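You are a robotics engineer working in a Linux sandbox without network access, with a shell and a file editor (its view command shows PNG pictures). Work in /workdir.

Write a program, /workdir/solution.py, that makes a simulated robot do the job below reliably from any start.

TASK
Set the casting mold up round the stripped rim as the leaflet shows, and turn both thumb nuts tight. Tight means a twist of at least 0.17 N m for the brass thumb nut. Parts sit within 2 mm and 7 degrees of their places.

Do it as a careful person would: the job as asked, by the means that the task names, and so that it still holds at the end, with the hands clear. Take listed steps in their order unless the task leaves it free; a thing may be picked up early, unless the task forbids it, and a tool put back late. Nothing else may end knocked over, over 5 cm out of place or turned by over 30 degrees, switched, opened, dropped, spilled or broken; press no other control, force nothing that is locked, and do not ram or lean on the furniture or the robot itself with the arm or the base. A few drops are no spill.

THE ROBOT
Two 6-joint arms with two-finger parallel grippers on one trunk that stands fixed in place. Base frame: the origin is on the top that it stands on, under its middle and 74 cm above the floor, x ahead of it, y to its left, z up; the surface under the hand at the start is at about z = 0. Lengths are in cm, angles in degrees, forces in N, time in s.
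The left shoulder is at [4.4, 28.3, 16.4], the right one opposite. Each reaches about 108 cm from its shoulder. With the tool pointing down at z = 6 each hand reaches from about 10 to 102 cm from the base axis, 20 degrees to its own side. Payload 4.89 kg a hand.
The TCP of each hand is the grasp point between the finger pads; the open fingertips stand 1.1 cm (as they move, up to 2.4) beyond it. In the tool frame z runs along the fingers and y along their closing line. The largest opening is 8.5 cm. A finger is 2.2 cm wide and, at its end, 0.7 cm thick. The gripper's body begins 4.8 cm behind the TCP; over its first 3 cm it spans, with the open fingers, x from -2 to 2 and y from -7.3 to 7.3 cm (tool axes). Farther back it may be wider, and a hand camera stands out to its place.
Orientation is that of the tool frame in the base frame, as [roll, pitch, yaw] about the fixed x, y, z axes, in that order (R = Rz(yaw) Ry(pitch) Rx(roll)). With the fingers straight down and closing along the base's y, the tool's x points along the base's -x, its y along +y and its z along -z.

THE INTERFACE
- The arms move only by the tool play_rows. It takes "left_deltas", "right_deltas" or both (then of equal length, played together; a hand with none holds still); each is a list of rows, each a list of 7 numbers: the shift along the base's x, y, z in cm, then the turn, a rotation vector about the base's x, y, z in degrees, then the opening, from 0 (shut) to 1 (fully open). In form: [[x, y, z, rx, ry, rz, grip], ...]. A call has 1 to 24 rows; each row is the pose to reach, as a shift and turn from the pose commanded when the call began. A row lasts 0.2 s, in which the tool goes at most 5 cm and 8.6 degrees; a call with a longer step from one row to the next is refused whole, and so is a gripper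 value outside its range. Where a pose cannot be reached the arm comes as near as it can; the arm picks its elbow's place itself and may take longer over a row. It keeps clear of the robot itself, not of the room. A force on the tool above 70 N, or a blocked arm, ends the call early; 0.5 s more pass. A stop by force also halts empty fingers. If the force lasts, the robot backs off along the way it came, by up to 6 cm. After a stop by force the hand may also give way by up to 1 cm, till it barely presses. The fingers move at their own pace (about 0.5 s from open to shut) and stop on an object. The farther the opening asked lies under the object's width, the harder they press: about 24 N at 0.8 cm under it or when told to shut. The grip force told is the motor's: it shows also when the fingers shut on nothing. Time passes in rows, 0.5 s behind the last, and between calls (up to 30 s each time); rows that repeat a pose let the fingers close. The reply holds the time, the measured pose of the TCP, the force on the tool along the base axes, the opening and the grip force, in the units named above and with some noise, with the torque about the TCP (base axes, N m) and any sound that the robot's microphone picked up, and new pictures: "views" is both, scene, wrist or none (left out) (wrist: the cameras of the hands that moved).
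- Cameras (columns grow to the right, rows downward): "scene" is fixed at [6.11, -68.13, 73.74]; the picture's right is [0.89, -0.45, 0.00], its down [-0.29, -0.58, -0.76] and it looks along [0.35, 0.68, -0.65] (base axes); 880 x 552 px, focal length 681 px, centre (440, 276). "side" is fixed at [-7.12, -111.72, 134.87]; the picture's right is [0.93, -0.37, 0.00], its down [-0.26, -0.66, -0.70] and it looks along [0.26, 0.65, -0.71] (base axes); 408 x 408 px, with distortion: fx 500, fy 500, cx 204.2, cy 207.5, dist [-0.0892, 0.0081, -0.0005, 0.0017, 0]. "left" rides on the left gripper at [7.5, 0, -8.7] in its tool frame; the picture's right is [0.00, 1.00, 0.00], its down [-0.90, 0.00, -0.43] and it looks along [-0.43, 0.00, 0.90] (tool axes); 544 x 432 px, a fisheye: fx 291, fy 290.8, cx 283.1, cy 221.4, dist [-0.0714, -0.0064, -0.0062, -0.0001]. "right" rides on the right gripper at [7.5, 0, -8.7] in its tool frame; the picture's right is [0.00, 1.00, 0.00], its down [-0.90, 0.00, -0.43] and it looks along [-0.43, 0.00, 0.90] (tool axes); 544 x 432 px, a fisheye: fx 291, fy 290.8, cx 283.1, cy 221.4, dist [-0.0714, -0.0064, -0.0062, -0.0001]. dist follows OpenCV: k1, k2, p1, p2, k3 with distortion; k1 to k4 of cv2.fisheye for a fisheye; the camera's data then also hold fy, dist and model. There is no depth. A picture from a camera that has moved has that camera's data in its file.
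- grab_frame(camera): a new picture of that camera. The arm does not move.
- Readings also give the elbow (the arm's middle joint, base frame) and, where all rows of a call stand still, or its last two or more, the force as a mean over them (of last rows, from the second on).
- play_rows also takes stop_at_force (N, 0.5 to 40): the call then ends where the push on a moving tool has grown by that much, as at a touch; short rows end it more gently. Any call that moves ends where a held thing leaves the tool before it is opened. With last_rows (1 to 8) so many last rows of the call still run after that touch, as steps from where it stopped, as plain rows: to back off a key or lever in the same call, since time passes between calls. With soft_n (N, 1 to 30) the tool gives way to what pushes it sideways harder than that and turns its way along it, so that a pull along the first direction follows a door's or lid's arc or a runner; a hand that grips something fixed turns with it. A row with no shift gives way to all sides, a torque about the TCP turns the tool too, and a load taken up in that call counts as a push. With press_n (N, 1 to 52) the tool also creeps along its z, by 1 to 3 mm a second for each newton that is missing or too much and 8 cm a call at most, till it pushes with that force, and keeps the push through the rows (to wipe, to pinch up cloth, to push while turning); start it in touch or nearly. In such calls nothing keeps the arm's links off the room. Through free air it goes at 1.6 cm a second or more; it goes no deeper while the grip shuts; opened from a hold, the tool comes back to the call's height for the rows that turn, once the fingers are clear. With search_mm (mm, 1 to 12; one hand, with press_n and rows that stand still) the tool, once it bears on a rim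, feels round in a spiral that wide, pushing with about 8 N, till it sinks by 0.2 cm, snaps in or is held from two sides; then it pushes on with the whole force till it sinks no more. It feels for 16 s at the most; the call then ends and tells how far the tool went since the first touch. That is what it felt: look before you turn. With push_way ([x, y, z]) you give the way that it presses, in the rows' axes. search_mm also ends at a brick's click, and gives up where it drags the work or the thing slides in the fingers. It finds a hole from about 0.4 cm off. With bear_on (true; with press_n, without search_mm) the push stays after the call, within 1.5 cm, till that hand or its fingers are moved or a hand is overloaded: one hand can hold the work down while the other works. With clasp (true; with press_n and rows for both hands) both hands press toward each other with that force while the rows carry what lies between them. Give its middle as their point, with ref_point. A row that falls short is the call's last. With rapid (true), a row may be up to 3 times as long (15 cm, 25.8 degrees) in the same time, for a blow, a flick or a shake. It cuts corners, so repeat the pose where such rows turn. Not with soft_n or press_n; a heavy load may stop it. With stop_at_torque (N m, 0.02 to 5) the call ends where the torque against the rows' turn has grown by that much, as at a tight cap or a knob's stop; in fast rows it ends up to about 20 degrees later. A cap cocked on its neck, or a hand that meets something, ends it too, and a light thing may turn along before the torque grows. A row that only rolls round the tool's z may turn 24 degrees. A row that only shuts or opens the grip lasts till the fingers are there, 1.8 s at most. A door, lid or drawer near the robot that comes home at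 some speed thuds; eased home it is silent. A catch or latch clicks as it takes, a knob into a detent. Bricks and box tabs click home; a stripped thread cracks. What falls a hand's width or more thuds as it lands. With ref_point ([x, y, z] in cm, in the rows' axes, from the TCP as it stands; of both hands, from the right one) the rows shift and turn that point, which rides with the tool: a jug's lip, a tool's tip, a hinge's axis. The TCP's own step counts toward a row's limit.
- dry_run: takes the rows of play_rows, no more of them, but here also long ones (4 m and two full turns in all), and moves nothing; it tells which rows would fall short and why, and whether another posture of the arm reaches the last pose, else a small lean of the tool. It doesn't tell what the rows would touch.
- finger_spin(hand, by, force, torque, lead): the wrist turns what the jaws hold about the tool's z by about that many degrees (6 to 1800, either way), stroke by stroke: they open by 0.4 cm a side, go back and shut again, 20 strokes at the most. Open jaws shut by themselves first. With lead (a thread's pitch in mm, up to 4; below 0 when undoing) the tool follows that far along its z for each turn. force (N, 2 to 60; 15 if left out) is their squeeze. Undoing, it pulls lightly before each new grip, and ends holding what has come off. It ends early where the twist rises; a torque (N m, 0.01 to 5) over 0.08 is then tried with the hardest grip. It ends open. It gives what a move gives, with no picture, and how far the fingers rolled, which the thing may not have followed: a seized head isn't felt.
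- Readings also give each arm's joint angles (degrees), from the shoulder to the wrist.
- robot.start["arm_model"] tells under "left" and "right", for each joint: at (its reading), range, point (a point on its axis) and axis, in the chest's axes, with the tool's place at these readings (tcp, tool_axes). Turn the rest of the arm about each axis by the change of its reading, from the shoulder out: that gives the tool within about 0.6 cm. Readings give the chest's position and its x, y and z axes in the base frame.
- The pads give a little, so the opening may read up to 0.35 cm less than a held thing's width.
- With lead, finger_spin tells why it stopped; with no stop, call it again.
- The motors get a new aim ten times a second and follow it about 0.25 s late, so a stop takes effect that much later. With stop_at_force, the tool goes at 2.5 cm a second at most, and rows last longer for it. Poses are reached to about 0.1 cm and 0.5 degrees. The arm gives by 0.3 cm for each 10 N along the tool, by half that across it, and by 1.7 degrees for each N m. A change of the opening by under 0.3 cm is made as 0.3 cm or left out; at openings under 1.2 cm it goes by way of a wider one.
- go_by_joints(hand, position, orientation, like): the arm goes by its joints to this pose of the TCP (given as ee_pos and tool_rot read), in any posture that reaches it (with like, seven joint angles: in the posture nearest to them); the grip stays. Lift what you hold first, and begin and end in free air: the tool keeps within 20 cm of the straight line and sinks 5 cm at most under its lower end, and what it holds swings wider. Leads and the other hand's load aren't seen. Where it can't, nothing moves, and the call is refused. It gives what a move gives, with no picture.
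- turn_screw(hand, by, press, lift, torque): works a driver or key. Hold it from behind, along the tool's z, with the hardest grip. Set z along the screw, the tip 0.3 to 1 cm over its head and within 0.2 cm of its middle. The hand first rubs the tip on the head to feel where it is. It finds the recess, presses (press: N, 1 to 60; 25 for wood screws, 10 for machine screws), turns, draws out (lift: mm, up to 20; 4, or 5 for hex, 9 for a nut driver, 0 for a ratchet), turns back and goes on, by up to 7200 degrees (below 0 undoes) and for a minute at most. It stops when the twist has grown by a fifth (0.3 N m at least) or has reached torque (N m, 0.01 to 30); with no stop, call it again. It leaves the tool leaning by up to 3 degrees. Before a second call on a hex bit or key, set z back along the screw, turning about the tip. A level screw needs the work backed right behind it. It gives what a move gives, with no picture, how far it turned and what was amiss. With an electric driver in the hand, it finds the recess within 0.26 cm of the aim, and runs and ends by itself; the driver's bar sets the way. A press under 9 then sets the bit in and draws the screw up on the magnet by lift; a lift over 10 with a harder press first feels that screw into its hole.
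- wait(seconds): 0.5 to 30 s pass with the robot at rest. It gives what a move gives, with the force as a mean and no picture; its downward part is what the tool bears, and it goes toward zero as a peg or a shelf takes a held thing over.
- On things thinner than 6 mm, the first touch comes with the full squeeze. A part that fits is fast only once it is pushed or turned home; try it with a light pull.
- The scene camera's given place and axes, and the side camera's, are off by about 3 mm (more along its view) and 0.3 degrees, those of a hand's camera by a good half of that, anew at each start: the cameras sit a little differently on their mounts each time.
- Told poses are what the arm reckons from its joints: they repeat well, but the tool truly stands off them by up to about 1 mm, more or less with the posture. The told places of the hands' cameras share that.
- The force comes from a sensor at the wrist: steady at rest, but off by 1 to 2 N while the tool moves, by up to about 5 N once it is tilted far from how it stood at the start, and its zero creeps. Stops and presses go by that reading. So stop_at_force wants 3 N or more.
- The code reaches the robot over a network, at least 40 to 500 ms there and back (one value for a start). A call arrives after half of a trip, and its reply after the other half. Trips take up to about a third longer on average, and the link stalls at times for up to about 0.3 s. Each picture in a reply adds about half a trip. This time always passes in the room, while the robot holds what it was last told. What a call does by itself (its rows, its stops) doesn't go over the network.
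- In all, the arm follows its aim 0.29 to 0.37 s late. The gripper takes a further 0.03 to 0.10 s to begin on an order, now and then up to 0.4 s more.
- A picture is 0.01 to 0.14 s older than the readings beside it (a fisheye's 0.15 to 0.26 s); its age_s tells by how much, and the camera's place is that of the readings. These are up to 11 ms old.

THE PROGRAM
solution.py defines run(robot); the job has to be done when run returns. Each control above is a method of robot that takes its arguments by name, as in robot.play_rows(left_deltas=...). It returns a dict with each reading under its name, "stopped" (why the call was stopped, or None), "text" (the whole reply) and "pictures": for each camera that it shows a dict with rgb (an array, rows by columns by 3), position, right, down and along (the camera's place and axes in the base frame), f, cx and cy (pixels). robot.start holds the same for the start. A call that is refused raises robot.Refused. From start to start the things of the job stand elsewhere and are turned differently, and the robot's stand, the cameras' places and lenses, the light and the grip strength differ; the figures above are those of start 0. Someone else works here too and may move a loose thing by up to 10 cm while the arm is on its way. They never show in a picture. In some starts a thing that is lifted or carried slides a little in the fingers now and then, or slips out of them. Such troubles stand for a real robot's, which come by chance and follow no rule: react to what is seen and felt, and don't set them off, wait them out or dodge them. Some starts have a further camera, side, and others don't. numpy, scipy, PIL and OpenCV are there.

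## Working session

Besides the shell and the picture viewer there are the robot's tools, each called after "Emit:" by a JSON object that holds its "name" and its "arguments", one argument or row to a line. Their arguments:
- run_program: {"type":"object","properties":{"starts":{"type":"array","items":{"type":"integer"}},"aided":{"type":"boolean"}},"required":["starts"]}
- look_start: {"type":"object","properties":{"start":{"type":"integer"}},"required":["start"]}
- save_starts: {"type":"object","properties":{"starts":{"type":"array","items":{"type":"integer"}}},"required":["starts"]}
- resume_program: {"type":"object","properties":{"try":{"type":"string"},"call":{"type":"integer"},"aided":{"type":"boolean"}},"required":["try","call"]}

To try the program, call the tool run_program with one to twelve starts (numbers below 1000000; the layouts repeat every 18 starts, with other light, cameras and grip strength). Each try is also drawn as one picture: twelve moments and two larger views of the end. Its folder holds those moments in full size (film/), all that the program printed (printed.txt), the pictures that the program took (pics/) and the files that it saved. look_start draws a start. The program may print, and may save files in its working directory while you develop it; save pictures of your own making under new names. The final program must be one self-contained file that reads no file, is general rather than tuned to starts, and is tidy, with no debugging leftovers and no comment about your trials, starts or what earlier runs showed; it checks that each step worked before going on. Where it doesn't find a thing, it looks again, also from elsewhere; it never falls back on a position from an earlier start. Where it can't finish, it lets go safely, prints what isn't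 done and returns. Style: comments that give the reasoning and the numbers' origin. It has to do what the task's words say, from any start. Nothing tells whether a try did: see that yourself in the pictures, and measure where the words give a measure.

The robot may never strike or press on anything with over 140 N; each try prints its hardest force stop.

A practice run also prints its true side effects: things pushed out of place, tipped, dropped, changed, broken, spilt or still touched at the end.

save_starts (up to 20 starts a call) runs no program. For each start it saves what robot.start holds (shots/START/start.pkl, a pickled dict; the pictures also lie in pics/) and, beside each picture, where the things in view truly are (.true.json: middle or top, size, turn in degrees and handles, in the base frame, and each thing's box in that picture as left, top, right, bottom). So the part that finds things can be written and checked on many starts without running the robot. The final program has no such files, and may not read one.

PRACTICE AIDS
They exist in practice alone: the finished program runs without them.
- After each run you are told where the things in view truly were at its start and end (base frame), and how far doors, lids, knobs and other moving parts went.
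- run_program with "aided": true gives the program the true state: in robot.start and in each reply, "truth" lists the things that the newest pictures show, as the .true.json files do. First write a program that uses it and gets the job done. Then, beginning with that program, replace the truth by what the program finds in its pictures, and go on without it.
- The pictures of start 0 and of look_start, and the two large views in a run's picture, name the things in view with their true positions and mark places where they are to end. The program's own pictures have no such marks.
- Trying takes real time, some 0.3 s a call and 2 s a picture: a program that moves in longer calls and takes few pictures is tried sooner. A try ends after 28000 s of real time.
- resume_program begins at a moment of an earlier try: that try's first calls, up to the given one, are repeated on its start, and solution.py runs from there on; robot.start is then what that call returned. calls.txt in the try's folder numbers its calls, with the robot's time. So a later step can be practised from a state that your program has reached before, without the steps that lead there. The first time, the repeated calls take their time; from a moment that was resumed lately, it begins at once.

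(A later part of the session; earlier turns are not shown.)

Emit:
{"name": "run_program", "arguments": {
  "starts": [165,121,122,123,124,125,126,127,131,132,135,138],
  "aided": false
}}

```text
start 165: the program ran to its end; ended at 1081 s after 353 calls; force stops 0; side effects: none; picture: runs/036_start165/film.png
truly, at the start (base frame, cm): green pattern plate middle [44.3, 9.5, 1.5], turned -90.0 degrees; stripped master rim middle [16.9, 17.9, 1.3], turned -137.0 degrees; red pouring cone middle [27.2, -8.4, 2.2], turned -134.0 degrees; yellow register dome middle [35.5, 7.5, 1.4], turned 52.0 degrees; yellow register dome middle [16.0, 0.3, 0.8], turned -99.0 degrees; long mold wall middle [32.0, 17.5, 3.2], turned -90.0 degrees; short mold wall middle [25.2, 17.5, 3.2], turned -90.0 degrees; long mold wall middle [35.4, 17.5, 3.2], turned -90.0 degrees; short mold wall middle [28.6, 17.5, 3.2], turned -90.0 degrees; black clamp frame middle [33.0, -34.6, 1.0], turned -61.0 degrees; brass thumb nut middle [20.6, -9.0, 1.3], turned -157.0 degrees; brass thumb nut middle [27.1, -22.9, 1.3], turned -3.0 degrees; casting mold leaflet middle [60.9, -9.0, 13.9], turned -90.0 degrees; blue project board middle [44.8, -9.0, 0.3], turned -90.0 degrees; mold base middle [38.3, -9.0, 4.4], turned -90.0 degrees; slotted wall stand middle [30.3, 17.5, 1.3], turned -90.0 degrees
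truly, at the end (base frame, cm): green pattern plate middle [38.1, -8.9, 2.7], turned -90.0 degrees; stripped master rim middle [38.1, -8.5, 3.9], turned 155.0 degrees; red pouring cone middle [38.1, -12.0, 4.6], turned -143.0 degrees; yellow register dome middle [39.9, -5.7, 3.8], turned -167.0 degrees; yellow register dome middle [36.3, -5.7, 3.8], turned -158.0 degrees; long mold wall middle [34.9, -8.8, 4.0], turned -90.0 degrees; short mold wall middle [38.2, -14.2, 4.0], turned 179.0 degrees; long mold wall middle [41.5, -8.8, 4.0], turned -90.0 degrees; short mold wall middle [38.2, -3.6, 4.0], turned 0.0 degrees; black clamp frame middle [38.2, -8.9, 6.6], turned -90.0 degrees; brass thumb nut middle [38.2, -1.9, 7.7], turned 7.0 degrees; brass thumb nut middle [38.1, -15.9, 7.7], turned -66.0 degrees; teal club t-shirt middle [30.5, 44.1, 4.1], its own corners (two of the hem, then the upper outer ends) [[16.9, 48.5, 0.2], [30.5, 45.9, 0.1], [21.9, 36.4, 0.3], [23.5, 52.0, 0.1]], the middle of its top edge [44.4, 43.2, 0.9], 13% lying open; shipping label middle [25.5, -53.0, 7.5], turned -90.0 degrees; label feeder middle [28.1, -53.0, 3.8], turned -90.0 degrees; casting mold leaflet middle [60.9, -9.0, 13.9], turned -90.0 degrees
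truly, parts that move: brown carton back wall turns from 90 (shut) to 0 (open) degrees: 178 at the start, 178 to 178 on the way, 178 at the end; brown carton back bottom flap turns from 90 (shut) to 0 (open) degrees: 0 at the start, 0 to 0 on the way, 0 at the end; brown carton left top flap turns from 90 (shut) to 0 (open) degrees: 0 at the start, 0 to 0 on the way, 0 at the end; brown carton front bottom flap turns from 90 (shut) to 0 (open) degrees: 0 at the start, 0 to 0 on the way, 0 at the end; brown carton left bottom flap turns from 90 (shut) to 0 (open) degrees: 0 at the start, 0 to 0 on the way, 0 at the end
The mold is set up and both nuts are tight.

start 121: the program ran to its end; ended at 1215 s after 407 calls; force stops 0; side effects: none; picture: runs/036_start121/film.png
truly, at the start (base frame, cm): green pattern plate middle [43.7, 13.8, 1.5], turned -48.0 degrees; stripped master rim middle [19.0, 20.1, 1.5], turned 13.0 degrees; red pouring cone middle [22.8, -11.8, 2.2], turned 144.0 degrees; yellow register dome middle [30.7, -16.3, 1.4], turned 67.0 degrees; yellow register dome middle [20.3, 11.3, 1.4], turned 118.0 degrees; long mold wall middle [32.0, 22.5, 3.2], turned -90.0 degrees; short mold wall middle [25.2, 22.5, 3.2], turned -90.0 degrees; long mold wall middle [35.4, 22.5, 3.2], turned -90.0 degrees; short mold wall middle [28.6, 22.5, 3.2], turned -90.0 degrees; black clamp frame middle [42.8, -27.0, 1.0], turned -90.0 degrees; brass thumb nut middle [25.6, -18.3, 1.3], turned 10.0 degrees; brass thumb nut middle [33.7, -30.2, 1.3], turned -131.0 degrees; casting mold leaflet middle [60.9, -4.0, 13.9], turned -90.0 degrees; blue project board middle [44.8, -4.0, 0.3], turned -90.0 degrees; mold base middle [38.3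, -4.0, 4.4], turned -90.0 degrees; slotted wall stand middle [30.3, 22.5, 1.3], turned -90.0 degrees
truly, at the end (base frame, cm): green pattern plate middle [38.1, -4.0, 2.7], turned -90.0 degrees; stripped master rim middle [38.1, -3.5, 3.9], turned -54.0 degrees; red pouring cone middle [38.1, -7.1, 4.6], turned -36.0 degrees; yellow register dome middle [39.9, -0.8, 3.8], turned -135.0 degrees; yellow register dome middle [36.4, -0.8, 3.8], turned 178.0 degrees; long mold wall middle [34.8, -4.0, 4.0], turned -90.0 degrees; short mold wall middle [38.0, -9.4, 4.0], turned 0.0 degrees; long mold wall middle [41.3, -4.0, 4.0], turned -90.0 degrees; short mold wall middle [38.1, 1.2, 4.0], turned 0.0 degrees; black clamp frame middle [38.0, -4.1, 6.6], turned -90.0 degrees; brass thumb nut middle [38.1, 3.0, 7.7], turned 82.0 degrees; brass thumb nut middle [38.0, -11.0, 7.7], turned 102.0 degrees; teal club t-shirt middle [30.5, 49.1, 4.1], its own corners (two of the hem, then the upper outer ends) [[16.9, 53.5, 0.2], [30.5, 50.9, 0.1], [21.9, 41.4, 0.3], [23.5, 57.0, 0.1]], the middle of its top edge [44.4, 48.2, 0.9], 13% lying open; shipping label middle [25.5, -48.0, 7.5], turned -90.0 degrees; label feeder middle [28.1, -48.0, 3.8], turned -90.0 degrees; carton leaflet middle [52.9, -77.0, 13.3], turned -90.0 degrees
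truly, parts that move: brown carton back wall turns from 90 (shut) to 0 (open) degrees: 178 at the start, 178 to 178 on the way, 178 at the end; brown carton back bottom flap turns from 90 (shut) to 0 (open) degrees: 0 at the start, 0 to 0 on the way, 0 at the end; brown carton left wall turns from 90 (shut) to 0 (open) degrees: 2 at the start, 2 to 2 on the way, 2 at the end; brown carton back top flap turns from 90 (shut) to 0 (open) degrees: 0 at the start, 0 to 0 on the way, 0 at the end; brown carton left top flap turns from 90 (shut) to 0 (open) degrees: 0 at the start, 0 to 0 on the way, 0 at the end
nut: the right hand: stopped in row 5 (right hand): the held thing left the tool; the commanded pose is now the measured one
The mold is set up and both nuts are tight.

start 122: the program ran to its end; ended at 1021 s after 329 calls; force stops 0; side effects: none; picture: runs/036_start122/film.png
truly, at the start (base frame, cm): green pattern plate middle [44.3, 28.5, 1.5], turned -52.0 degrees; stripped master rim middle [18.0, 11.5, 1.5], turned -87.0 degrees; red pouring cone middle [16.3, 3.9, 1.6], turned 177.0 degrees; yellow register dome middle [20.3, -23.6, 1.4], turned 175.0 degrees; yellow register dome middle [29.5, -15.3, 1.4], turned 6.0 degrees; long mold wall middle [32.0, 22.5, 3.2], turned -90.0 degrees; short mold wall middle [25.2, 22.5, 3.2], turned -90.0 degrees; long mold wall middle [35.4, 22.5, 3.2], turned -90.0 degrees; short mold wall middle [28.6, 22.5, 3.2], turned -90.0 degrees; black clamp frame middle [41.5, -29.5, 1.0], turned 95.0 degrees; brass thumb nut middle [23.5, 3.1, 1.3], turned -70.0 degrees; brass thumb nut middle [19.5, -27.8, 1.3], turned -96.0 degrees; casting mold leaflet middle [60.9, -4.0, 13.9],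 turned -90.0 degrees; slotted wall stand middle [30.3, 22.5, 1.3], turned -90.0 degrees; blue project board middle [44.8, -4.0, 0.3], turned -90.0 degrees; mold base middle [38.3, -4.0, 4.4], turned -90.0 degrees
truly, at the end (base frame, cm): green pattern plate middle [38.2, -3.8, 2.7], turned -89.0 degrees; stripped master rim middle [38.2, -3.5, 3.9], turned -60.0 degrees; red pouring cone middle [38.2, -6.9, 4.6], turned -137.0 degrees; yellow register dome middle [36.4, -0.7, 3.8], turned -100.0 degrees; yellow register dome middle [40.0, -0.7, 3.8], turned 171.0 degrees; long mold wall middle [34.9, -3.9, 4.0], turned -89.0 degrees; short mold wall middle [38.2, -9.2, 4.0], turned -179.0 degrees; long mold wall middle [41.4, -3.8, 4.0], turned -89.0 degrees; short mold wall middle [38.1, 1.4, 4.0], turned 0.0 degrees; black clamp frame middle [38.2, -4.0, 6.6], turned 90.0 degrees; brass thumb nut middle [38.1, 3.1, 7.7], turned 95.0 degrees; brass thumb nut middle [38.2, -10.9, 7.7], turned -131.0 degrees; teal club t-shirt middle [30.5, 49.1, 4.1], its own corners (two of the hem, then the upper outer ends) [[16.9, 53.5, 0.2], [30.5, 50.9, 0.1], [21.9, 41.4, 0.3], [23.5, 57.0, 0.1]], the middle of its top edge [44.4, 48.2, 0.9], 13% lying open; shipping label middle [25.5, -48.0, 7.5], turned -90.0 degrees; label feeder middle [28.1, -48.0, 3.8], turned -90.0 degrees; carton leaflet middle [52.9, -77.0, 13.3], turned -90.0 degrees
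truly, parts that move: brown carton back wall turns from 90 (shut) to 0 (open) degrees: 178 at the start, 178 to 178 on the way, 178 at the end; brown carton back bottom flap turns from 90 (shut) to 0 (open) degrees: 0 at the start, 0 to 0 on the way, 0 at the end; brown carton left top flap turns from 90 (shut) to 0 (open) degrees: 0 at the start, 0 to 0 on the way, 0 at the end; brown carton left bottom flap turns from 90 (shut) to 0 (open) degrees: 0 at the start, 0 to 0 on the way, 0 at the end
The mold is set up and both nuts are tight.

start 123: the program ran to its end; ended at 1062 s after 410 calls; force stops 0; side effects: none; picture: runs/036_start123/film.png
truly, at the start (base frame, cm): green pattern plate middle [43.3, 10.8, 1.5], turned 19.0 degrees; stripped master rim middle [29.4, -10.2, 1.5], turned 124.0 degrees; red pouring cone middle [16.1, 0.5, 1.0], turned 79.0 degrees; yellow register dome middle [32.6, 13.7, 1.4], turned -127.0 degrees; yellow register dome middle [20.7, -12.3, 1.4], turned -132.0 degrees; long mold wall middle [32.0, 22.5, 3.2], turned -90.0 degrees; short mold wall middle [25.2, 22.5, 3.2], turned -90.0 degrees; long mold wall middle [35.4, 22.5, 3.2], turned -90.0 degrees; short mold wall middle [28.6, 22.5, 3.2], turned -90.0 degrees; black clamp frame middle [42.8, -27.0, 1.0], turned -90.0 degrees; brass thumb nut middle [35.4, -23.3, 1.3], turned -84.0 degrees; brass thumb nut middle [34.9, -30.9, 1.3], turned 93.0 degrees; casting mold leaflet middle [60.9, -4.0, 13.9], turned -90.0 degrees; blue project board middle [44.8, -4.0, 0.3], turned -90.0 degrees; mold base middle [38.3, -4.0, 4.4], turned -90.0 degrees; slotted wall stand middle [30.3, 22.5, 1.3], turned -90.0 degrees
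truly, at the end (base frame, cm): green pattern plate middle [38.1, -4.0, 2.7], turned -90.0 degrees; stripped master rim middle [38.1, -3.6, 3.9], turned 78.0 degrees; red pouring cone middle [38.1, -7.0, 4.6], turned 137.0 degrees; yellow register dome middle [39.9, -0.8, 3.8], turned -140.0 degrees; yellow register dome middle [36.3, -0.8, 3.8], turned -148.0 degrees; long mold wall middle [34.9, -4.0, 4.0], turned -90.0 degrees; short mold wall middle [38.1, -9.2, 4.0], turned 180.0 degrees; long mold wall middle [41.5, -3.9, 4.0], turned -90.0 degrees; short mold wall middle [38.2, 1.3, 4.0], turned 0.0 degrees; black clamp frame middle [38.2, -4.0, 6.6], turned -90.0 degrees; brass thumb nut middle [38.1, 3.0, 7.7], turned 86.0 degrees; brass thumb nut middle [38.2, -10.9, 7.7], turned 41.0 degrees; teal club t-shirt middle [30.5, 49.1, 4.1], its own corners (two of the hem, then the upper outer ends) [[16.9, 53.5, 0.2], [30.5, 50.9, 0.1], [21.9, 41.4, 0.3], [23.5, 57.0, 0.1]], the middle of its top edge [44.4, 48.2, 0.9], 13% lying open; shipping label middle [25.5, -48.0, 7.5], turned -90.0 degrees; label feeder middle [28.1, -48.0, 3.8], turned -90.0 degrees; carton leaflet middle [52.9, -77.0, 13.3], turned -90.0 degrees
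truly, parts that move: brown carton back bottom flap turns from 90 (shut) to 0 (open) degrees: 0 at the start, 0 to 0 on the way, 0 at the end; brown carton back wall turns from 90 (shut) to 0 (open) degrees: 178 at the start, 178 to 178 on the way, 178 at the end; brown carton front bottom flap turns from 90 (shut) to 0 (open) degrees: 0 at the start, 0 to 0 on the way, 0 at the end; brown carton left top flap turns from 90 (shut) to 0 (open) degrees: 0 at the start, 0 to 0 on the way, 0 at the end
dome: the fingers didn't get it
nut: the left hand: stopped in row 5 (left hand): the held thing left the tool; the commanded pose is now the measured one
The mold is set up and both nuts are tight.

start 124: the program ran to its end; ended at 1228 s after 411 calls; force stops 0; side effects: none; picture: runs/036_start124/film.png
truly, at the start (base frame, cm): green pattern plate middle [44.3, 14.5, 1.5], turned -90.0 degrees; stripped master rim middle [23.7, 4.2, 1.5], turned -104.0 degrees; red pouring cone middle [22.6, -5.0, 2.2], turned -164.0 degrees; yellow register dome middle [36.5, 10.9, 1.4], turned 165.0 degrees; yellow register dome middle [16.3, 2.4, 0.8], turned -48.0 degrees; long mold wall middle [32.0, 22.5, 3.2], turned -90.0 degrees; short mold wall middle [25.2, 22.5, 3.2], turned -90.0 degrees; long mold wall middle [35.4, 22.5, 3.2], turned -90.0 degrees; short mold wall middle [28.6, 22.5, 3.2], turned -90.0 degrees; black clamp frame middle [42.8, -27.0, 1.0], turned -90.0 degrees; brass thumb nut middle [30.4, 7.3, 1.3], turned 178.0 degrees; brass thumb nut middle [40.7, -16.3, 1.3], turned 3.0 degrees; casting mold leaflet middle [60.9, -4.0, 13.9], turned -90.0 degrees; slotted wall stand middle [30.3, 22.5, 1.3], turned -90.0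 degrees; blue project board middle [44.8, -4.0, 0.3], turned -90.0 degrees; mold base middle [38.3, -4.0, 4.4], turned -90.0 degrees
truly, at the end (base frame, cm): green pattern plate middle [38.1, -3.8, 2.7], turned -90.0 degrees; stripped master rim middle [38.1, -3.4, 3.9], turned -53.0 degrees; red pouring cone middle [38.1, -6.9, 4.6], turned 60.0 degrees; yellow register dome middle [39.9, -0.6, 3.8], turned -142.0 degrees; yellow register dome middle [36.3, -0.6, 3.8], turned 34.0 degrees; long mold wall middle [34.8, -3.8, 4.0], turned -90.0 degrees; short mold wall middle [38.2, -9.2, 4.0], turned -180.0 degrees; long mold wall middle [41.4, -3.9, 4.0], turned -90.0 degrees; short mold wall middle [38.1, 1.4, 4.0], turned 0.0 degrees; black clamp frame middle [38.1, -4.0, 6.6], turned -90.0 degrees; brass thumb nut middle [38.1, 3.1, 7.7], turned -38.0 degrees; brass thumb nut middle [38.1, -10.9, 7.7], turned -57.0 degrees; teal club t-shirt middle [30.5, 49.1, 4.1], its own corners (two of the hem, then the upper outer ends) [[16.9, 53.5, 0.2], [30.5, 50.9, 0.1], [21.9, 41.4, 0.3], [23.5, 57.0, 0.1]], the middle of its top edge [44.4, 48.2, 0.9], 13% lying open; shipping label middle [25.5, -48.0, 7.5], turned -90.0 degrees; label feeder middle [28.1, -48.0, 3.8], turned -90.0 degrees; carton leaflet middle [52.9, -77.0, 13.3], turned -90.0 degrees
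truly, parts that move: brown carton back bottom flap turns from 90 (shut) to 0 (open) degrees: 0 at the start, 0 to 0 on the way, 0 at the end; brown carton back wall turns from 90 (shut) to 0 (open) degrees: 178 at the start, 178 to 178 on the way, 178 at the end; brown carton left bottom flap turns from 90 (shut) to 0 (open) degrees: 0 at the start, 0 to 0 on the way, 0 at the end
dome: the fingers didn't get it
frame: the left hand: stopped in row 11 (left hand): the held thing left the tool; the commanded pose is now the measured one
nut: it slipped out of the fingers
The mold is set up and both nuts are tight.

start 125: the program ran to its end; ended at 1036 s after 324 calls; force stops 0; side effects: none; picture: runs/036_start125/film.png
truly, at the start (base frame, cm): green pattern plate middle [44.3, 14.5, 1.5], turned -90.0 degrees; stripped master rim middle [29.1, 0.7, 1.5], turned -123.0 degrees; red pouring cone middle [21.4, -22.0, 2.2], turned -158.0 degrees; yellow register dome middle [25.2, -29.6, 1.4], turned -128.0 degrees; yellow register dome middle [18.8, 3.5, 1.4], turned -93.0 degrees; long mold wall middle [32.0, 22.5, 3.2], turned -90.0 degrees; short mold wall middle [25.2, 22.5, 3.2], turned -90.0 degrees; long mold wall middle [35.4, 22.5, 3.2], turned -90.0 degrees; short mold wall middle [28.6, 22.5, 3.2], turned -90.0 degrees; black clamp frame middle [37.6, -25.0, 1.0], turned -89.0 degrees; brass thumb nut middle [22.7, -7.5, 1.3], turned 15.0 degrees; brass thumb nut middle [28.0, -12.8, 1.3], turned 108.0 degrees; casting mold leaflet middle [60.9, -4.0, 13.9], turned -90.0 degrees; blue project board middle [44.8, -4.0, 0.3], turned -90.0 degrees; mold base middle [38.3, -4.0, 4.4], turned -90.0 degrees; shipping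 label middle [25.5, -48.0, 7.5], turned -90.0 degrees
truly, at the end (base frame, cm): green pattern plate middle [38.1, -3.9, 2.7], turned -88.0 degrees; stripped master rim middle [38.1, -3.5, 3.9], turned -169.0 degrees; red pouring cone middle [38.2, -7.0, 4.6], turned -137.0 degrees; yellow register dome middle [36.2, -0.7, 3.8], turned 140.0 degrees; yellow register dome middle [39.8, -0.6, 3.8], turned 54.0 degrees; long mold wall middle [34.8, -3.9, 4.0], turned -89.0 degrees; short mold wall middle [38.2, -9.2, 4.0], turned -179.0 degrees; long mold wall middle [41.4, -3.8, 4.0], turned -89.0 degrees; short mold wall middle [38.0, 1.5, 4.0], turned 1.0 degrees; black clamp frame middle [38.0, -3.9, 6.6], turned -89.0 degrees; brass thumb nut middle [38.0, 3.1, 7.7], turned -178.0 degrees; brass thumb nut middle [38.3, -10.9, 7.7], turned 54.0 degrees; teal club t-shirt middle [30.4, 49.1, 4.1], its own corners (two of the hem, then the upper outer ends) [[16.9, 53.5, 0.2], [30.5, 50.9, 0.1], [21.9, 41.4, 0.3], [23.5, 57.0, 0.1]], the middle of its top edge [44.4, 48.2, 0.9], 13% lying open; shipping label middle [25.5, -48.0, 7.5], turned -90.0 degrees; label feeder middle [28.1, -48.0, 3.8], turned -90.0 degrees; carton leaflet middle [52.9, -77.0, 13.3], turned -90.0 degrees
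truly, parts that move: brown carton back top flap turns from 90 (shut) to 0 (open) degrees: 0 at the start, 0 to 0 on the way, 0 at the end; brown carton back wall turns from 90 (shut) to 0 (open) degrees: 178 at the start, 178 to 178 on the way, 178 at the end; brown carton back bottom flap turns from 90 (shut) to 0 (open) degrees: 0 at the start, 0 to 0 on the way, 0 at the end; brown carton left top flap turns from 90 (shut) to 0 (open) degrees: 0 at the start, 0 to 0 on the way, 0 at the end; brown carton left bottom flap turns from 90 (shut) to 0 (open) degrees: 0 at the start, 0 to 0 on the way, 0 at the end
The mold is set up and both nuts are tight.

start 126: the program ran to its end; ended at 913 s after 325 calls; force stops 0; side effects: none; picture: runs/036_start126/film.png
truly, at the start (base frame, cm): green pattern plate middle [44.3, 14.5, 1.5], turned -90.0 degrees; stripped master rim middle [21.8, -15.7, 1.5], turned -12.0 degrees; red pouring cone middle [16.3, 14.7, 1.6], turned 160.0 degrees; yellow register dome middle [26.2, -14.3, 1.4], turned -117.0 degrees; yellow register dome middle [16.6, -9.9, 0.8], turned 77.0 degrees; long mold wall middle [32.0, 22.5, 3.2], turned -90.0 degrees; short mold wall middle [25.2, 22.5, 3.2], turned -90.0 degrees; long mold wall middle [35.4, 22.5, 3.2], turned -90.0 degrees; short mold wall middle [28.6, 22.5, 3.2], turned -90.0 degrees; black clamp frame middle [42.8, -27.0, 1.0], turned -90.0 degrees; brass thumb nut middle [24.8, -26.2, 1.3], turned 124.0 degrees; brass thumb nut middle [34.9, -28.2, 1.3], turned -136.0 degrees; casting mold leaflet middle [60.9, -4.0, 13.9], turned -90.0 degrees; blue project board middle [44.8, -4.0, 0.3], turned -90.0 degrees; mold base middle [38.3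, -4.0, 4.4], turned -90.0 degrees; slotted wall stand middle [30.3, 22.5, 1.3], turned -90.0 degrees
truly, at the end (base frame, cm): green pattern plate middle [38.1, -4.0, 2.7], turned -89.0 degrees; stripped master rim middle [38.1, -3.5, 3.9], turned -36.0 degrees; red pouring cone middle [38.2, -7.0, 4.6], turned -31.0 degrees; yellow register dome middle [39.9, -0.7, 3.8], turned -111.0 degrees; yellow register dome middle [36.3, -0.8, 3.8], turned 159.0 degrees; long mold wall middle [34.9, -3.9, 4.0], turned -89.0 degrees; short mold wall middle [38.2, -9.2, 4.0], turned -179.0 degrees; long mold wall middle [41.5, -3.8, 4.0], turned -90.0 degrees; short mold wall middle [38.1, 1.4, 4.0], turned 0.0 degrees; black clamp frame middle [38.2, -3.9, 6.6], turned -89.0 degrees; brass thumb nut middle [38.3, -10.9, 7.7], turned 71.0 degrees; brass thumb nut middle [38.1, 3.1, 7.7], turned 22.0 degrees; teal club t-shirt middle [30.5, 49.1, 4.1], its own corners (two of the hem, then the upper outer ends) [[16.9, 53.5, 0.2], [30.5, 50.9, 0.1], [21.9, 41.4, 0.3], [23.5, 57.0, 0.1]], the middle of its top edge [44.4, 48.2, 0.9], 13% lying open; shipping label middle [25.5, -48.0, 7.5], turned -90.0 degrees; label feeder middle [28.1, -48.0, 3.8], turned -90.0 degrees; carton leaflet middle [52.9, -77.0, 13.3], turned -90.0 degrees
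truly, parts that move: brown carton back wall turns from 90 (shut) to 0 (open) degrees: 178 at the start, 178 to 178 on the way, 178 at the end; brown carton back bottom flap turns from 90 (shut) to 0 (open) degrees: 0 at the start, 0 to 0 on the way, 0 at the end; brown carton left bottom flap turns from 90 (shut) to 0 (open) degrees: 0 at the start, 0 to 0 on the way, 0 at the end
The mold is set up and both nuts are tight.

start 127: the program ran to its end; ended at 1037 s after 360 calls; force stops 0; side effects: none; picture: runs/036_start127/film.png
truly, at the start (base frame, cm): green pattern plate middle [44.6, 23.7, 1.5], turned -20.0 degrees; stripped master rim middle [19.4, 13.4, 1.5], turned -151.0 degrees; red pouring cone middle [11.7, -0.8, 1.6], turned 49.0 degrees; yellow register dome middle [16.2, -2.3, 0.8], turned 102.0 degrees; yellow register dome middle [21.6, -6.2, 1.4], turned -152.0 degrees; long mold wall middle [32.0, 22.5, 3.2], turned -90.0 degrees; short mold wall middle [25.2, 22.5, 3.2], turned -90.0 degrees; long mold wall middle [35.4, 22.5, 3.2], turned -90.0 degrees; short mold wall middle [28.6, 22.5, 3.2], turned -90.0 degrees; black clamp frame middle [38.4, -22.6, 1.0], turned -106.0 degrees; brass thumb nut middle [29.2, -12.4, 1.3], turned 124.0 degrees; brass thumb nut middle [25.4, -29.6, 1.3], turned -66.0 degrees; casting mold leaflet middle [60.9, -4.0, 13.9], turned -90.0 degrees; slotted wall stand middle [30.3, 22.5, 1.3], turned -90.0 degrees; blue project board middle [44.8, -4.0, 0.3], turned -90.0 degrees; mold base middle [38.3, -4.0, 4.4], turned -90.0 degrees
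truly, at the end (base frame, cm): green pattern plate middle [37.9, -3.8, 2.7], turned -89.0 degrees; stripped master rim middle [37.9, -3.5, 3.9], turned -144.0 degrees; red pouring cone middle [38.0, -6.9, 4.6], turned 107.0 degrees; yellow register dome middle [36.0, -0.7, 3.8], turned -137.0 degrees; yellow register dome middle [39.6, -0.6, 3.8], turned -1.0 degrees; long mold wall middle [34.6, -3.9, 4.0], turned -89.0 degrees; short mold wall middle [38.0, -9.1, 4.0], turned -179.0 degrees; long mold wall middle [41.2, -3.7, 4.0], turned -89.0 degrees; short mold wall middle [37.7, 1.5, 4.0], turned 1.0 degrees; black clamp frame middle [37.9, -3.9, 6.6], turned -89.0 degrees; brass thumb nut middle [37.7, 3.2, 7.7], turned -58.0 degrees; brass thumb nut middle [38.0, -10.8, 7.7], turned -111.0 degrees; teal club t-shirt middle [30.5, 49.1, 4.1], its own corners (two of the hem, then the upper outer ends) [[16.9, 53.5, 0.2], [30.5, 50.9, 0.1], [21.9, 41.4, 0.3], [23.5, 57.0, 0.1]], the middle of its top edge [44.4, 48.2, 0.9], 13% lying open; shipping label middle [25.5, -48.0, 7.5], turned -90.0 degrees; label feeder middle [28.1, -48.0, 3.8], turned -90.0 degrees; carton leaflet middle [52.9, -77.0, 13.3], turned -90.0 degrees
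truly, parts that move: brown carton back wall turns from 90 (shut) to 0 (open) degrees: 178 at the start, 178 to 178 on the way, 178 at the end; brown carton back bottom flap turns from 90 (shut) to 0 (open) degrees: 0 at the start, 0 to 0 on the way, 0 at the end; brown carton left top flap turns from 90 (shut) to 0 (open) degrees: 0 at the start, 0 to 0 on the way, 0 at the end; brown carton left bottom flap turns from 90 (shut) to 0 (open) degrees: 0 at the start, 0 to 0 on the way, 0 at the end
dome: the left hand: stopped in row 17 (left hand): the held thing left the tool; the commanded pose is now the measured one
The mold is set up and both nuts are tight.

start 131: the program ran to its end; ended at 1421 s after 452 calls; force stops 0; side effects: none; picture: runs/036_start131/film.png
truly, at the start (base frame, cm): green pattern plate middle [43.0, 20.9, 1.5], turned -178.0 degrees; stripped master rim middle [29.7, -5.6, 1.5], turned 177.0 degrees; red pouring cone middle [16.1, 22.1, 1.0], turned -77.0 degrees; yellow register dome middle [14.5, 1.1, 0.7], turned 22.0 degrees; yellow register dome middle [24.6, -21.7, 1.4], turned 65.0 degrees; long mold wall middle [32.0, 22.5, 3.2], turned -90.0 degrees; short mold wall middle [25.2, 22.5, 3.2], turned -90.0 degrees; long mold wall middle [35.4, 22.5, 3.2], turned -90.0 degrees; short mold wall middle [28.6, 22.5, 3.2], turned -90.0 degrees; black clamp frame middle [38.7, -27.9, 1.0], turned 87.0 degrees; brass thumb nut middle [17.9, -7.2, 1.3], turned -10.0 degrees; brass thumb nut middle [29.7, -21.6, 1.3], turned -151.0 degrees; casting mold leaflet middle [60.9, -4.0, 13.9], turned -90.0 degrees; slotted wall stand middle [30.3, 22.5, 1.3], turned -90.0 degrees; blue project board middle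 [44.8, -4.0, 0.3], turned -90.0 degrees; mold base middle [38.3, -4.0, 4.4], turned -90.0 degrees
truly, at the end (base frame, cm): green pattern plate middle [38.0, -4.2, 2.7], turned -93.0 degrees; stripped master rim middle [38.1, -3.8, 3.9], turned -137.0 degrees; red pouring cone middle [37.9, -7.3, 4.6], turned 60.0 degrees; yellow register dome middle [40.0, -1.1, 3.8], turned 48.0 degrees; yellow register dome middle [36.4, -0.9, 3.8], turned -35.0 degrees; long mold wall middle [34.7, -4.0, 4.0], turned -93.0 degrees; short mold wall middle [37.7, -9.4, 4.0], turned -3.0 degrees; long mold wall middle [41.3, -4.3, 4.0], turned -93.0 degrees; short mold wall middle [38.2, 1.2, 4.0], turned -3.0 degrees; black clamp frame middle [38.0, -4.2, 6.6], turned 87.0 degrees; brass thumb nut middle [38.3, 2.8, 7.7], turned 111.0 degrees; brass thumb nut middle [37.6, -11.1, 7.7], turned 70.0 degrees; teal club t-shirt middle [30.5, 49.1, 4.1], its own corners (two of the hem, then the upper outer ends) [[16.9, 53.5, 0.2], [30.5, 50.9, 0.1], [21.9, 41.4, 0.3], [23.5, 57.0, 0.1]], the middle of its top edge [44.4, 48.2, 0.9], 13% lying open; shipping label middle [25.5, -48.0, 7.5], turned -90.0 degrees; label feeder middle [28.1, -48.0, 3.8], turned -90.0 degrees; carton leaflet middle [52.9, -77.0, 13.3], turned -90.0 degrees
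truly, parts that move: brown carton back wall turns from 90 (shut) to 0 (open) degrees: 178 at the start, 178 to 178 on the way, 178 at the end; brown carton back bottom flap turns from 90 (shut) to 0 (open) degrees: 0 at the start, 0 to 0 on the way, 0 at the end
dome: the fingers didn't get it
rim: the left hand: stopped in row 4 (left hand): the held thing left the tool; the commanded pose is now the measured one
short wall: the right hand: stopped in row 20 (right hand): the held thing left the tool; the commanded pose is now the measured one
The mold is set up and both nuts are tight.

start 132: the program ran to its end; ended at 1098 s after 410 calls; force stops 0; side effects: none; picture: runs/036_start132/film.png
truly, at the start (base frame, cm): green pattern plate middle [44.4, 25.4, 1.5], turned 118.0 degrees; stripped master rim middle [41.6, -18.8, 1.5], turned -22.0 degrees; red pouring cone middle [35.6, -26.4, 2.2], turned -62.0 degrees; yellow register dome middle [31.1, 6.2, 1.4], turned 36.0 degrees; yellow register dome middle [36.2, -19.2, 1.4], turned -70.0 degrees; long mold wall middle [32.0, 22.5, 3.2], turned -90.0 degrees; short mold wall middle [25.2, 22.5, 3.2], turned -90.0 degrees; long mold wall middle [35.4, 22.5, 3.2], turned -90.0 degrees; short mold wall middle [28.6, 22.5, 3.2], turned -90.0 degrees; black clamp frame middle [19.4, -27.5, 1.0], turned -87.0 degrees; brass thumb nut middle [42.9, -27.8, 1.3], turned 28.0 degrees; brass thumb nut middle [18.6, -15.0, 1.3], turned 127.0 degrees; casting mold leaflet middle [60.9, -4.0, 13.9], turned -90.0 degrees; blue project board middle [44.8, -4.0, 0.3], turned -90.0 degrees; mold base middle [38.3, -4.0, 4.4], turned -90.0 degrees; teal club t-shirt middle [30.5, 49.1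, 4.1], its own corners (two of the hem, then the upper outer ends) [[16.9, 53.5, 0.2], [30.5, 50.9, 0.1], [21.9, 41.4, 0.3], [23.5, 57.0, 0.1]], the middle of its top edge [44.4, 48.2, 0.9], 13% lying open
truly, at the end (base frame, cm): green pattern plate middle [38.3, -4.0, 2.7], turned -90.0 degrees; stripped master rim middle [38.3, -3.6, 3.9], turned 16.0 degrees; red pouring cone middle [38.3, -7.1, 4.6], turned 172.0 degrees; yellow register dome middle [40.1, -0.8, 3.8], turned 0.0 degrees; yellow register dome middle [36.5, -0.8, 3.8], turned 7.0 degrees; long mold wall middle [34.9, -3.9, 4.0], turned -90.0 degrees; short mold wall middle [38.3, -9.3, 4.0], turned 180.0 degrees; long mold wall middle [41.5, -3.9, 4.0], turned -90.0 degrees; short mold wall middle [38.3, 1.3, 4.0], turned 0.0 degrees; black clamp frame middle [38.2, -4.0, 6.6], turned -90.0 degrees; brass thumb nut middle [38.2, -11.0, 7.7], turned -32.0 degrees; brass thumb nut middle [38.2, 3.0, 7.7], turned -49.0 degrees; teal club t-shirt middle [30.5, 49.1, 4.1], its own corners (two of the hem, then the upper outer ends) [[16.9, 53.5, 0.2], [30.5, 50.9, 0.1], [21.9, 41.4, 0.3], [23.5, 57.0, 0.1]], the middle of its top edge [44.4, 48.2, 0.9], 13% lying open; shipping label middle [25.5, -48.0, 7.5], turned -90.0 degrees; label feeder middle [28.1, -48.0, 3.8], turned -90.0 degrees; carton leaflet middle [52.9, -77.0, 13.3], turned -90.0 degrees
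truly, parts that move: brown carton front top flap turns from 90 (shut) to 0 (open) degrees: 0 at the start, 0 to 0 on the way, 0 at the end; brown carton back bottom flap turns from 90 (shut) to 0 (open) degrees: 0 at the start, 0 to 0 on the way, 0 at the end; brown carton left top flap turns from 90 (shut) to 0 (open) degrees: 0 at the start, 0 to 0 on the way, 0 at the end; brown carton back wall turns from 90 (shut) to 0 (open) degrees: 178 at the start, 178 to 178 on the way, 178 at the end; brown carton left bottom flap turns from 90 (shut) to 0 (open) degrees: 0 at the start, 0 to 0 on the way, 0 at the end
plate: the left hand: stopped in row 19 (left hand): the held thing left the tool; the commanded pose is now the measured one
short wall: it slipped out of the fingers
short wall: the left hand: stopped in row 11 (left hand): the held thing left the tool; the commanded pose is now the measured one
nut: it slipped out of the fingers
The mold is set up and both nuts are tight.

start 135: the program ran to its end; ended at 953 s after 345 calls; force stops 0; side effects: none; picture: runs/036_start135/film.png
truly, at the start (base frame, cm): green pattern plate middle [43.0, 11.7, 1.5], turned -117.0 degrees; stripped master rim middle [13.3, 8.2, 0.9], turned -158.0 degrees; red pouring cone middle [20.6, -26.9, 2.2], turned -60.0 degrees; yellow register dome middle [19.3, -19.3, 1.4], turned -46.0 degrees; yellow register dome middle [13.8, 0.5, 0.8], turned 128.0 degrees; long mold wall middle [32.0, 17.5, 3.2], turned -90.0 degrees; short mold wall middle [25.2, 17.5, 3.2], turned -90.0 degrees; long mold wall middle [35.4, 17.5, 3.2], turned -90.0 degrees; short mold wall middle [28.6, 17.5, 3.2], turned -90.0 degrees; black clamp frame middle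 [42.8, -32.0, 1.0], turned -90.0 degrees; brass thumb nut middle [26.5, -33.1, 1.3], turned 19.0 degrees; brass thumb nut middle [26.4, -3.9, 1.3], turned 64.0 degrees; casting mold leaflet middle [60.9, -9.0, 13.9], turned -90.0 degrees; blue project board middle [44.8, -9.0, 0.3], turned -90.0 degrees; mold base middle [38.3, -9.0, 4.4], turned -90.0 degrees; slotted wall stand middle [30.3, 17.5, 1.3], turned -90.0 degrees
truly, at the end (base frame, cm): green pattern plate middle [38.2, -8.9, 2.7], turned -90.0 degrees; stripped master rim middle [38.2, -8.6, 3.9], turned 178.0 degrees; red pouring cone middle [38.2, -12.1, 4.6], turned -33.0 degrees; yellow register dome middle [40.0, -5.8, 3.8], turned 113.0 degrees; yellow register dome middle [36.4, -5.7, 3.8], turned 59.0 degrees; long mold wall middle [34.9, -9.0, 4.0], turned -90.0 degrees; short mold wall middle [38.3, -14.2, 4.0], turned -180.0 degrees; long mold wall middle [41.5, -8.9, 4.0], turned -90.0 degrees; short mold wall middle [38.2, -3.6, 4.0], turned 1.0 degrees; black clamp frame middle [38.1, -9.0, 6.6], turned -90.0 degrees; brass thumb nut middle [38.2, -15.9, 7.7], turned -38.0 degrees; brass thumb nut middle [38.2, -1.9, 7.7], turned -153.0 degrees; teal club t-shirt middle [30.5, 44.1, 4.1], its own corners (two of the hem, then the upper outer ends) [[16.9, 48.5, 0.2], [30.5, 45.9, 0.1], [21.9, 36.4, 0.3], [23.5, 52.0, 0.1]], the middle of its top edge [44.4, 43.2, 0.9], 13% lying open; shipping label middle [25.5, -53.0, 7.5], turned -90.0 degrees; label feeder middle [28.1, -53.0, 3.8], turned -90.0 degrees; casting mold leaflet middle [60.9, -9.0, 13.9], turned -90.0 degrees
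truly, parts that move: brown carton back top flap turns from 90 (shut) to 0 (open) degrees: 0 at the start, 0 to 0 on the way, 0 at the end; brown carton back bottom flap turns from 90 (shut) to 0 (open) degrees: 0 at the start, 0 to 0 on the way, 0 at the end; brown carton front bottom flap turns from 90 (shut) to 0 (open) degrees: 0 at the start, 0 to 0 on the way, 0 at the end; brown carton left top flap turns from 90 (shut) to 0 (open) degrees: 0 at the start, 0 to 0 on the way, 0 at the end; brown carton left bottom flap turns from 90 (shut) to 0 (open) degrees: 0 at the start, 0 to 0 on the way, 0 at the end
long wall: the left hand: stopped in row 4 (left hand): the held thing left the tool; the commanded pose is now the measured one
The mold is set up and both nuts are tight.

start 138: the program ran to its end; ended at 937 s after 337 calls; force stops 0; side effects: none; picture: runs/036_start138/film.png
truly, at the start (base frame, cm): green pattern plate middle [44.3, 14.5, 1.5], turned -90.0 degrees; stripped master rim middle [16.9, -15.1, 1.3], turned 143.0 degrees; red pouring cone middle [25.2, -18.0, 2.2], turned 137.0 degrees; yellow register dome middle [30.5, -17.7, 1.4], turned -19.0 degrees; yellow register dome middle [24.1, -8.9, 1.4], turned -54.0 degrees; long mold wall middle [32.0, 22.5, 3.2], turned -90.0 degrees; short mold wall middle [25.2, 22.5, 3.2], turned -90.0 degrees; long mold wall middle [35.4, 22.5, 3.2], turned -90.0 degrees; short mold wall middle [28.6, 22.5, 3.2], turned -90.0 degrees; black clamp frame middle [42.8, -27.0, 1.0], turned -90.0 degrees; brass thumb nut middle [41.3, -16.3, 1.3], turned 100.0 degrees; brass thumb nut middle [18.0, -7.2, 1.3], turned -131.0 degrees; casting mold leaflet middle [60.9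, -4.0, 13.9], turned -90.0 degrees; mold base middle [38.3, -4.0, 4.4], turned -90.0 degrees; blue project board middle [44.8, -4.0, 0.3], turned -90.0 degrees; shipping label middle [25.5, -48.0, 7.5], turned -90.0 degrees
truly, at the end (base frame, cm): green pattern plate middle [38.3, -3.9, 2.7], turned -90.0 degrees; stripped master rim middle [38.3, -3.5, 3.9], turned 161.0 degrees; red pouring cone middle [38.3, -7.0, 4.6], turned 139.0 degrees; yellow register dome middle [36.4, -0.7, 3.8], turned 65.0 degrees; yellow register dome middle [40.0, -0.7, 3.8], turned -72.0 degrees; long mold wall middle [34.9, -4.0, 4.0], turned -90.0 degrees; short mold wall middle [38.2, -9.2, 4.0], turned -180.0 degrees; long mold wall middle [41.5, -4.0, 4.0], turned -90.0 degrees; short mold wall middle [38.2, 1.3, 4.0], turned 0.0 degrees; black clamp frame middle [38.2, -4.0, 6.6], turned -90.0 degrees; brass thumb nut middle [38.2, 3.0, 7.7], turned -111.0 degrees; brass thumb nut middle [38.2, -11.0, 7.7], turned 176.0 degrees; teal club t-shirt middle [30.5, 49.1, 4.1], its own corners (two of the hem, then the upper outer ends) [[16.9, 53.5, 0.2], [30.5, 50.9, 0.1], [21.9, 41.4, 0.3], [23.5, 57.0, 0.1]], the middle of its top edge [44.4, 48.2, 0.9], 13% lying open; shipping label middle [25.5, -48.0, 7.5], turned -90.0 degrees; label feeder middle [28.1, -48.0, 3.8], turned -90.0 degrees; carton leaflet middle [52.9, -77.0, 13.3], turned -90.0 degrees
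truly, parts that move: brown carton back wall turns from 90 (shut) to 0 (open) degrees: 178 at the start, 178 to 178 on the way, 178 at the end; brown carton left wall turns from 90 (shut) to 0 (open) degrees: 2 at the start, 2 to 2 on the way, 2 at the end; brown carton back bottom flap turns from 90 (shut) to 0 (open) degrees: 0 at the start, 0 to 0 on the way, 0 at the end; brown carton left bottom flap turns from 90 (shut) to 0 (open) degrees: 0 at the start, 0 to 0 on the way, 0 at the end
short wall: it slipped out of the fingers
The mold is set up and both nuts are tight.
```

```bash
cd /workdir; cmp solution.py dev/final_1130.py && cmp solution.py runs/036_start138/solution.py && echo same; grep -m3 finger_spin runs/036_start131/calls.txt | cut -c1-300; for d in runs/036_start*; do echo -n "$d: "; grep finger_spin $d/calls.txt | wc -l; done; grep -n "def spin" -A14 solution.py
```

```text
same
368 764.5 s finger_spin
370 834.0 s finger_spin
372 855.6 s finger_spin
runs/036_start121: 10
runs/036_start122: 10
runs/036_start123: 10
runs/036_start124: 10
runs/036_start125: 8
runs/036_start126: 8
runs/036_start127: 8
runs/036_start131: 17
runs/036_start132: 10
runs/036_start135: 8
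runs/036_start138: 8
runs/036_start165: 10
1375:    def spin(self, torque, **options):
1376-        """Turn what is between the fingers along its thread. Tells the twist that stopped it, or 0."""
1377-        text = self.call("finger_spin", hand=self.name, torque=torque, **options)["text"]
1378-        self.aim, self.opening = self.pose, self.width
1379-        slipped = re.search(r"slip, at about ([\d.]+) N m", text)
1380-        return torque if "torque asked for" in text else float(slipped[1]) if slipped else 0
1381-
1382-    def set_opening(self, opening):
1383-        self.opening = opening
1384-        self.play([self.aim] * 2)
1385-
1386-    def swing_to(self, goal):
1387-        """Swing the arm round its foot, high up, to that angle outward from straight ahead."""
1388-        now = self.side * heading(self.aim.t[:2] - self.pivot)
1389-        angles = self.side * np.linspace(max(now, 0), goal, int(abs(goal - max(now, 0)) / 35) + 2)
```

View /workdir/runs/036_start131/film.png

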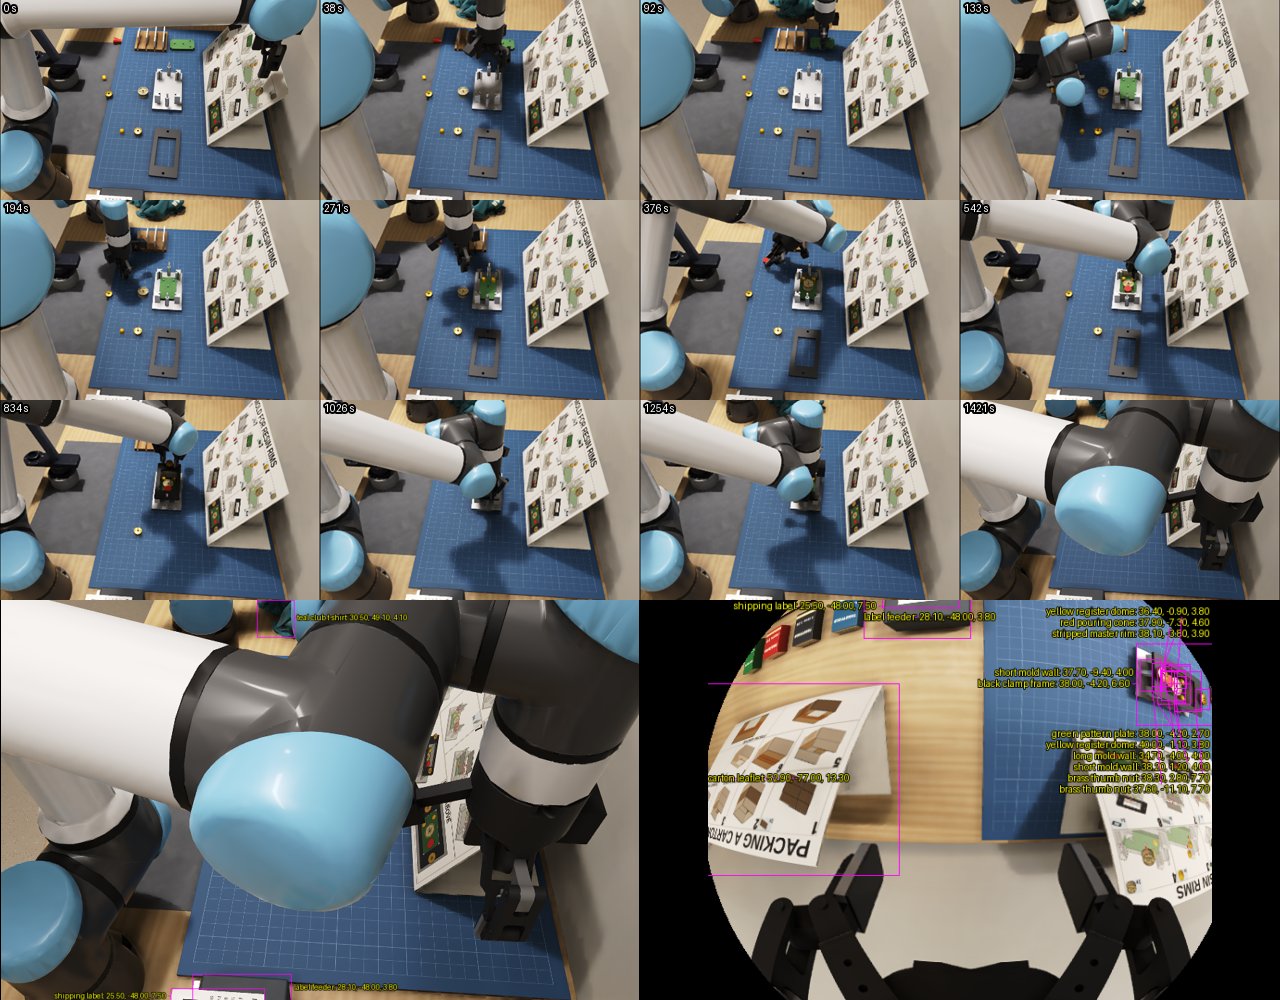

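```bash
cd /workdir; awk '$1>=362' runs/036_start131/calls.txt | awk '{printf "%s:%s:%s  ", $1,$2,substr($4,1,6)} END{print ""}' | fold -w 220; ls runs/036_start131/pics | tail -24 | grep png | tr '\n' ' '
```

```text
362:689.5:dry_ru  363:691.5:play_r  364:691.5:dry_ru  365:693.5:play_r  366:696.5:play_r  367:699.3:play_r  368:764.5:finger  369:769.1:play_r  370:834.0:finger  371:838.6:play_r  372:855.6:finger  373:857.9:play_r  374:
894.5:finger  375:897.6:play_r  376:910.2:finger  377:911.2:play_r  378:912.1:play_r  379:912.2:dry_ru  380:914.4:play_r  381:914.5:dry_ru  382:916.5:play_r  383:916.6:dry_ru  384:918.5:play_r  385:919.5:dry_ru  386:922.
0:play_r  387:922.1:dry_ru  388:924.1:play_r  389:924.2:dry_ru  390:926.2:play_r  391:926.9:dry_ru  392:928.5:play_r  393:930.7:play_r  394:932.0:play_r  395:933.6:play_r  396:939.0:play_r  397:939.9:play_r  398:944.2:pl
ay_r  399:945.5:play_r  400:946.5:play_r  401:946.6:dry_ru  402:948.9:play_r  403:949.0:dry_ru  404:951.0:play_r  405:951.1:dry_ru  406:953.1:play_r  407:957.5:play_r  408:960.2:play_r  409:1025.7:finger  410:1030.3:play
_r  411:1094.6:finger  412:1099.1:play_r  413:1127.5:finger  414:1129.1:play_r  415:1163.2:finger  416:1166.4:play_r  417:1174.2:finger  418:1176.6:play_r  419:1253.9:finger  420:1255.5:play_r  421:1256.4:play_r  422:125
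6.5:dry_ru  423:1258.7:play_r  424:1258.8:dry_ru  425:1260.7:play_r  426:1260.8:dry_ru  427:1262.8:play_r  428:1264.9:play_r  429:1267.6:play_r  430:1279.5:finger  431:1280.5:play_r  432:1314.6:finger  433:1317.8:play_r 
 434:1334.5:finger  435:1336.8:play_r  436:1348.5:finger  437:1349.4:play_r  438:1385.7:finger  439:1388.8:play_r  440:1400.5:finger  441:1401.5:play_r  442:1402.4:play_r  443:1402.5:dry_ru  444:1404.7:play_r  445:1404.8
:dry_ru  446:1406.8:play_r  447:1406.9:dry_ru  448:1408.8:play_r  449:1410.6:play_r  450:1414.5:play_r  451:1419.7:play_r  452:1421.4:play_r  
437_right.png 439_right.png 446_right.png 452_right.png 454_right.png 456_right.png 477_right.png 479_right.png 481_right.png 499_right.png 502_right.png 504_right.png 
```

```bash
cd /workdir; grep -h "CONFIG.update" runs/02[2-5]*/solution.py | sort | uniq -c | cut -c1-250; grep -h UNDO runs/025_start46/*.txt | head -14 | cut -c1-140; sed -n 1,60p src/f_hands.py | cut -c1-130
```

```text
      4 CONFIG.update(drops={45:[0,7],46:[3,10],49:[1,9],50:[4,5]}, limit=2600)
# ---------------------------------------------------------------------------
# The hands
# ---------------------------------------------------------------------------

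DOWN = np.diag([-1.0, 1.0, -1.0])             # fingers down, camera toward the robot
CAMERA_AT, CAMERA_TILT = np.array([7.5, 0.0, -8.8]), 25.4
NEAREST = 26.0          # nearer to its own first joint, a hand that points down meets its arm
FARTHEST = 91.0         # the arm is nearly stretched there at the table, and 0.33 nearer for each cm above it
PARKED = 115            # swung so far outward, an arm leaves the whole table to the other
HIGH = 34.0             # the fingers then pass over the leaflet (27 high) and all else on the table


def pointing(yaw, lean=0.0):
    """Fingers down, turned by yaw; a lean above 0 swings the camera's side up."""
    return turn(yaw * Z) @ turn(lean * Y) @ DOWN


def yaw_and_lean(R):
    """Split an orientation into a turn about the vertical and the rotation vector of its lean."""
    lean = swing(-Z, R[:, 2])
    return heading(-(lean.T @ R)[:, 0]), turn_vector(lean)


class Hand:
    def __init__(self, robot, name, readings):
        self.robot, self.name, self.readings = robot, name, readings
        self.side = 1 if name == "left" else -1
        model = robot.start["arm_model"][name]
        self.pivot = np.array(model["point"][0][:2]) + robot.start["chest position"][:2]
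        self.offset = abs((np.array(model["tcp"]) - model["point"][0]) @ model["axis"][1])
        self.mount = None           # the camera's error on its mount, once it is measured
        self.aim = self.pose        # the commanded pose, which rows count from
        self.opening = self.width   # the commanded opening

    def read(self, name):
        return np.array(self.readings[f"{self.name}_{name}"], float)

    @property
    def pose(self):
        return Pose(self.read("ee_pos"), Rotation.from_euler("xyz", self.read("tool_rot"), degrees=True).as_matrix())

    @property
    def width(self):
        return float(self.read("width"))

    def call(self, control, **arguments):
        try:
            reply = getattr(self.robot, control)(**arguments)
        except self.robot.Refused as refusal:
            raise Trouble(f"{control} was refused: {refusal}") from refusal
        if control != "dry_run":
            self.readings.update(reply)
        log_call(self, control, arguments, reply)  # DEBUG
        return reply

    def bearing(self, point):
        """The heading of the arm when its wrist is over that point."""
        reach = point[:2] - self.pivot
        return heading(reach) + self.side * np.degrees(np.arcsin(min(self.offset / np.linalg.norm(reach), 1)))
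```

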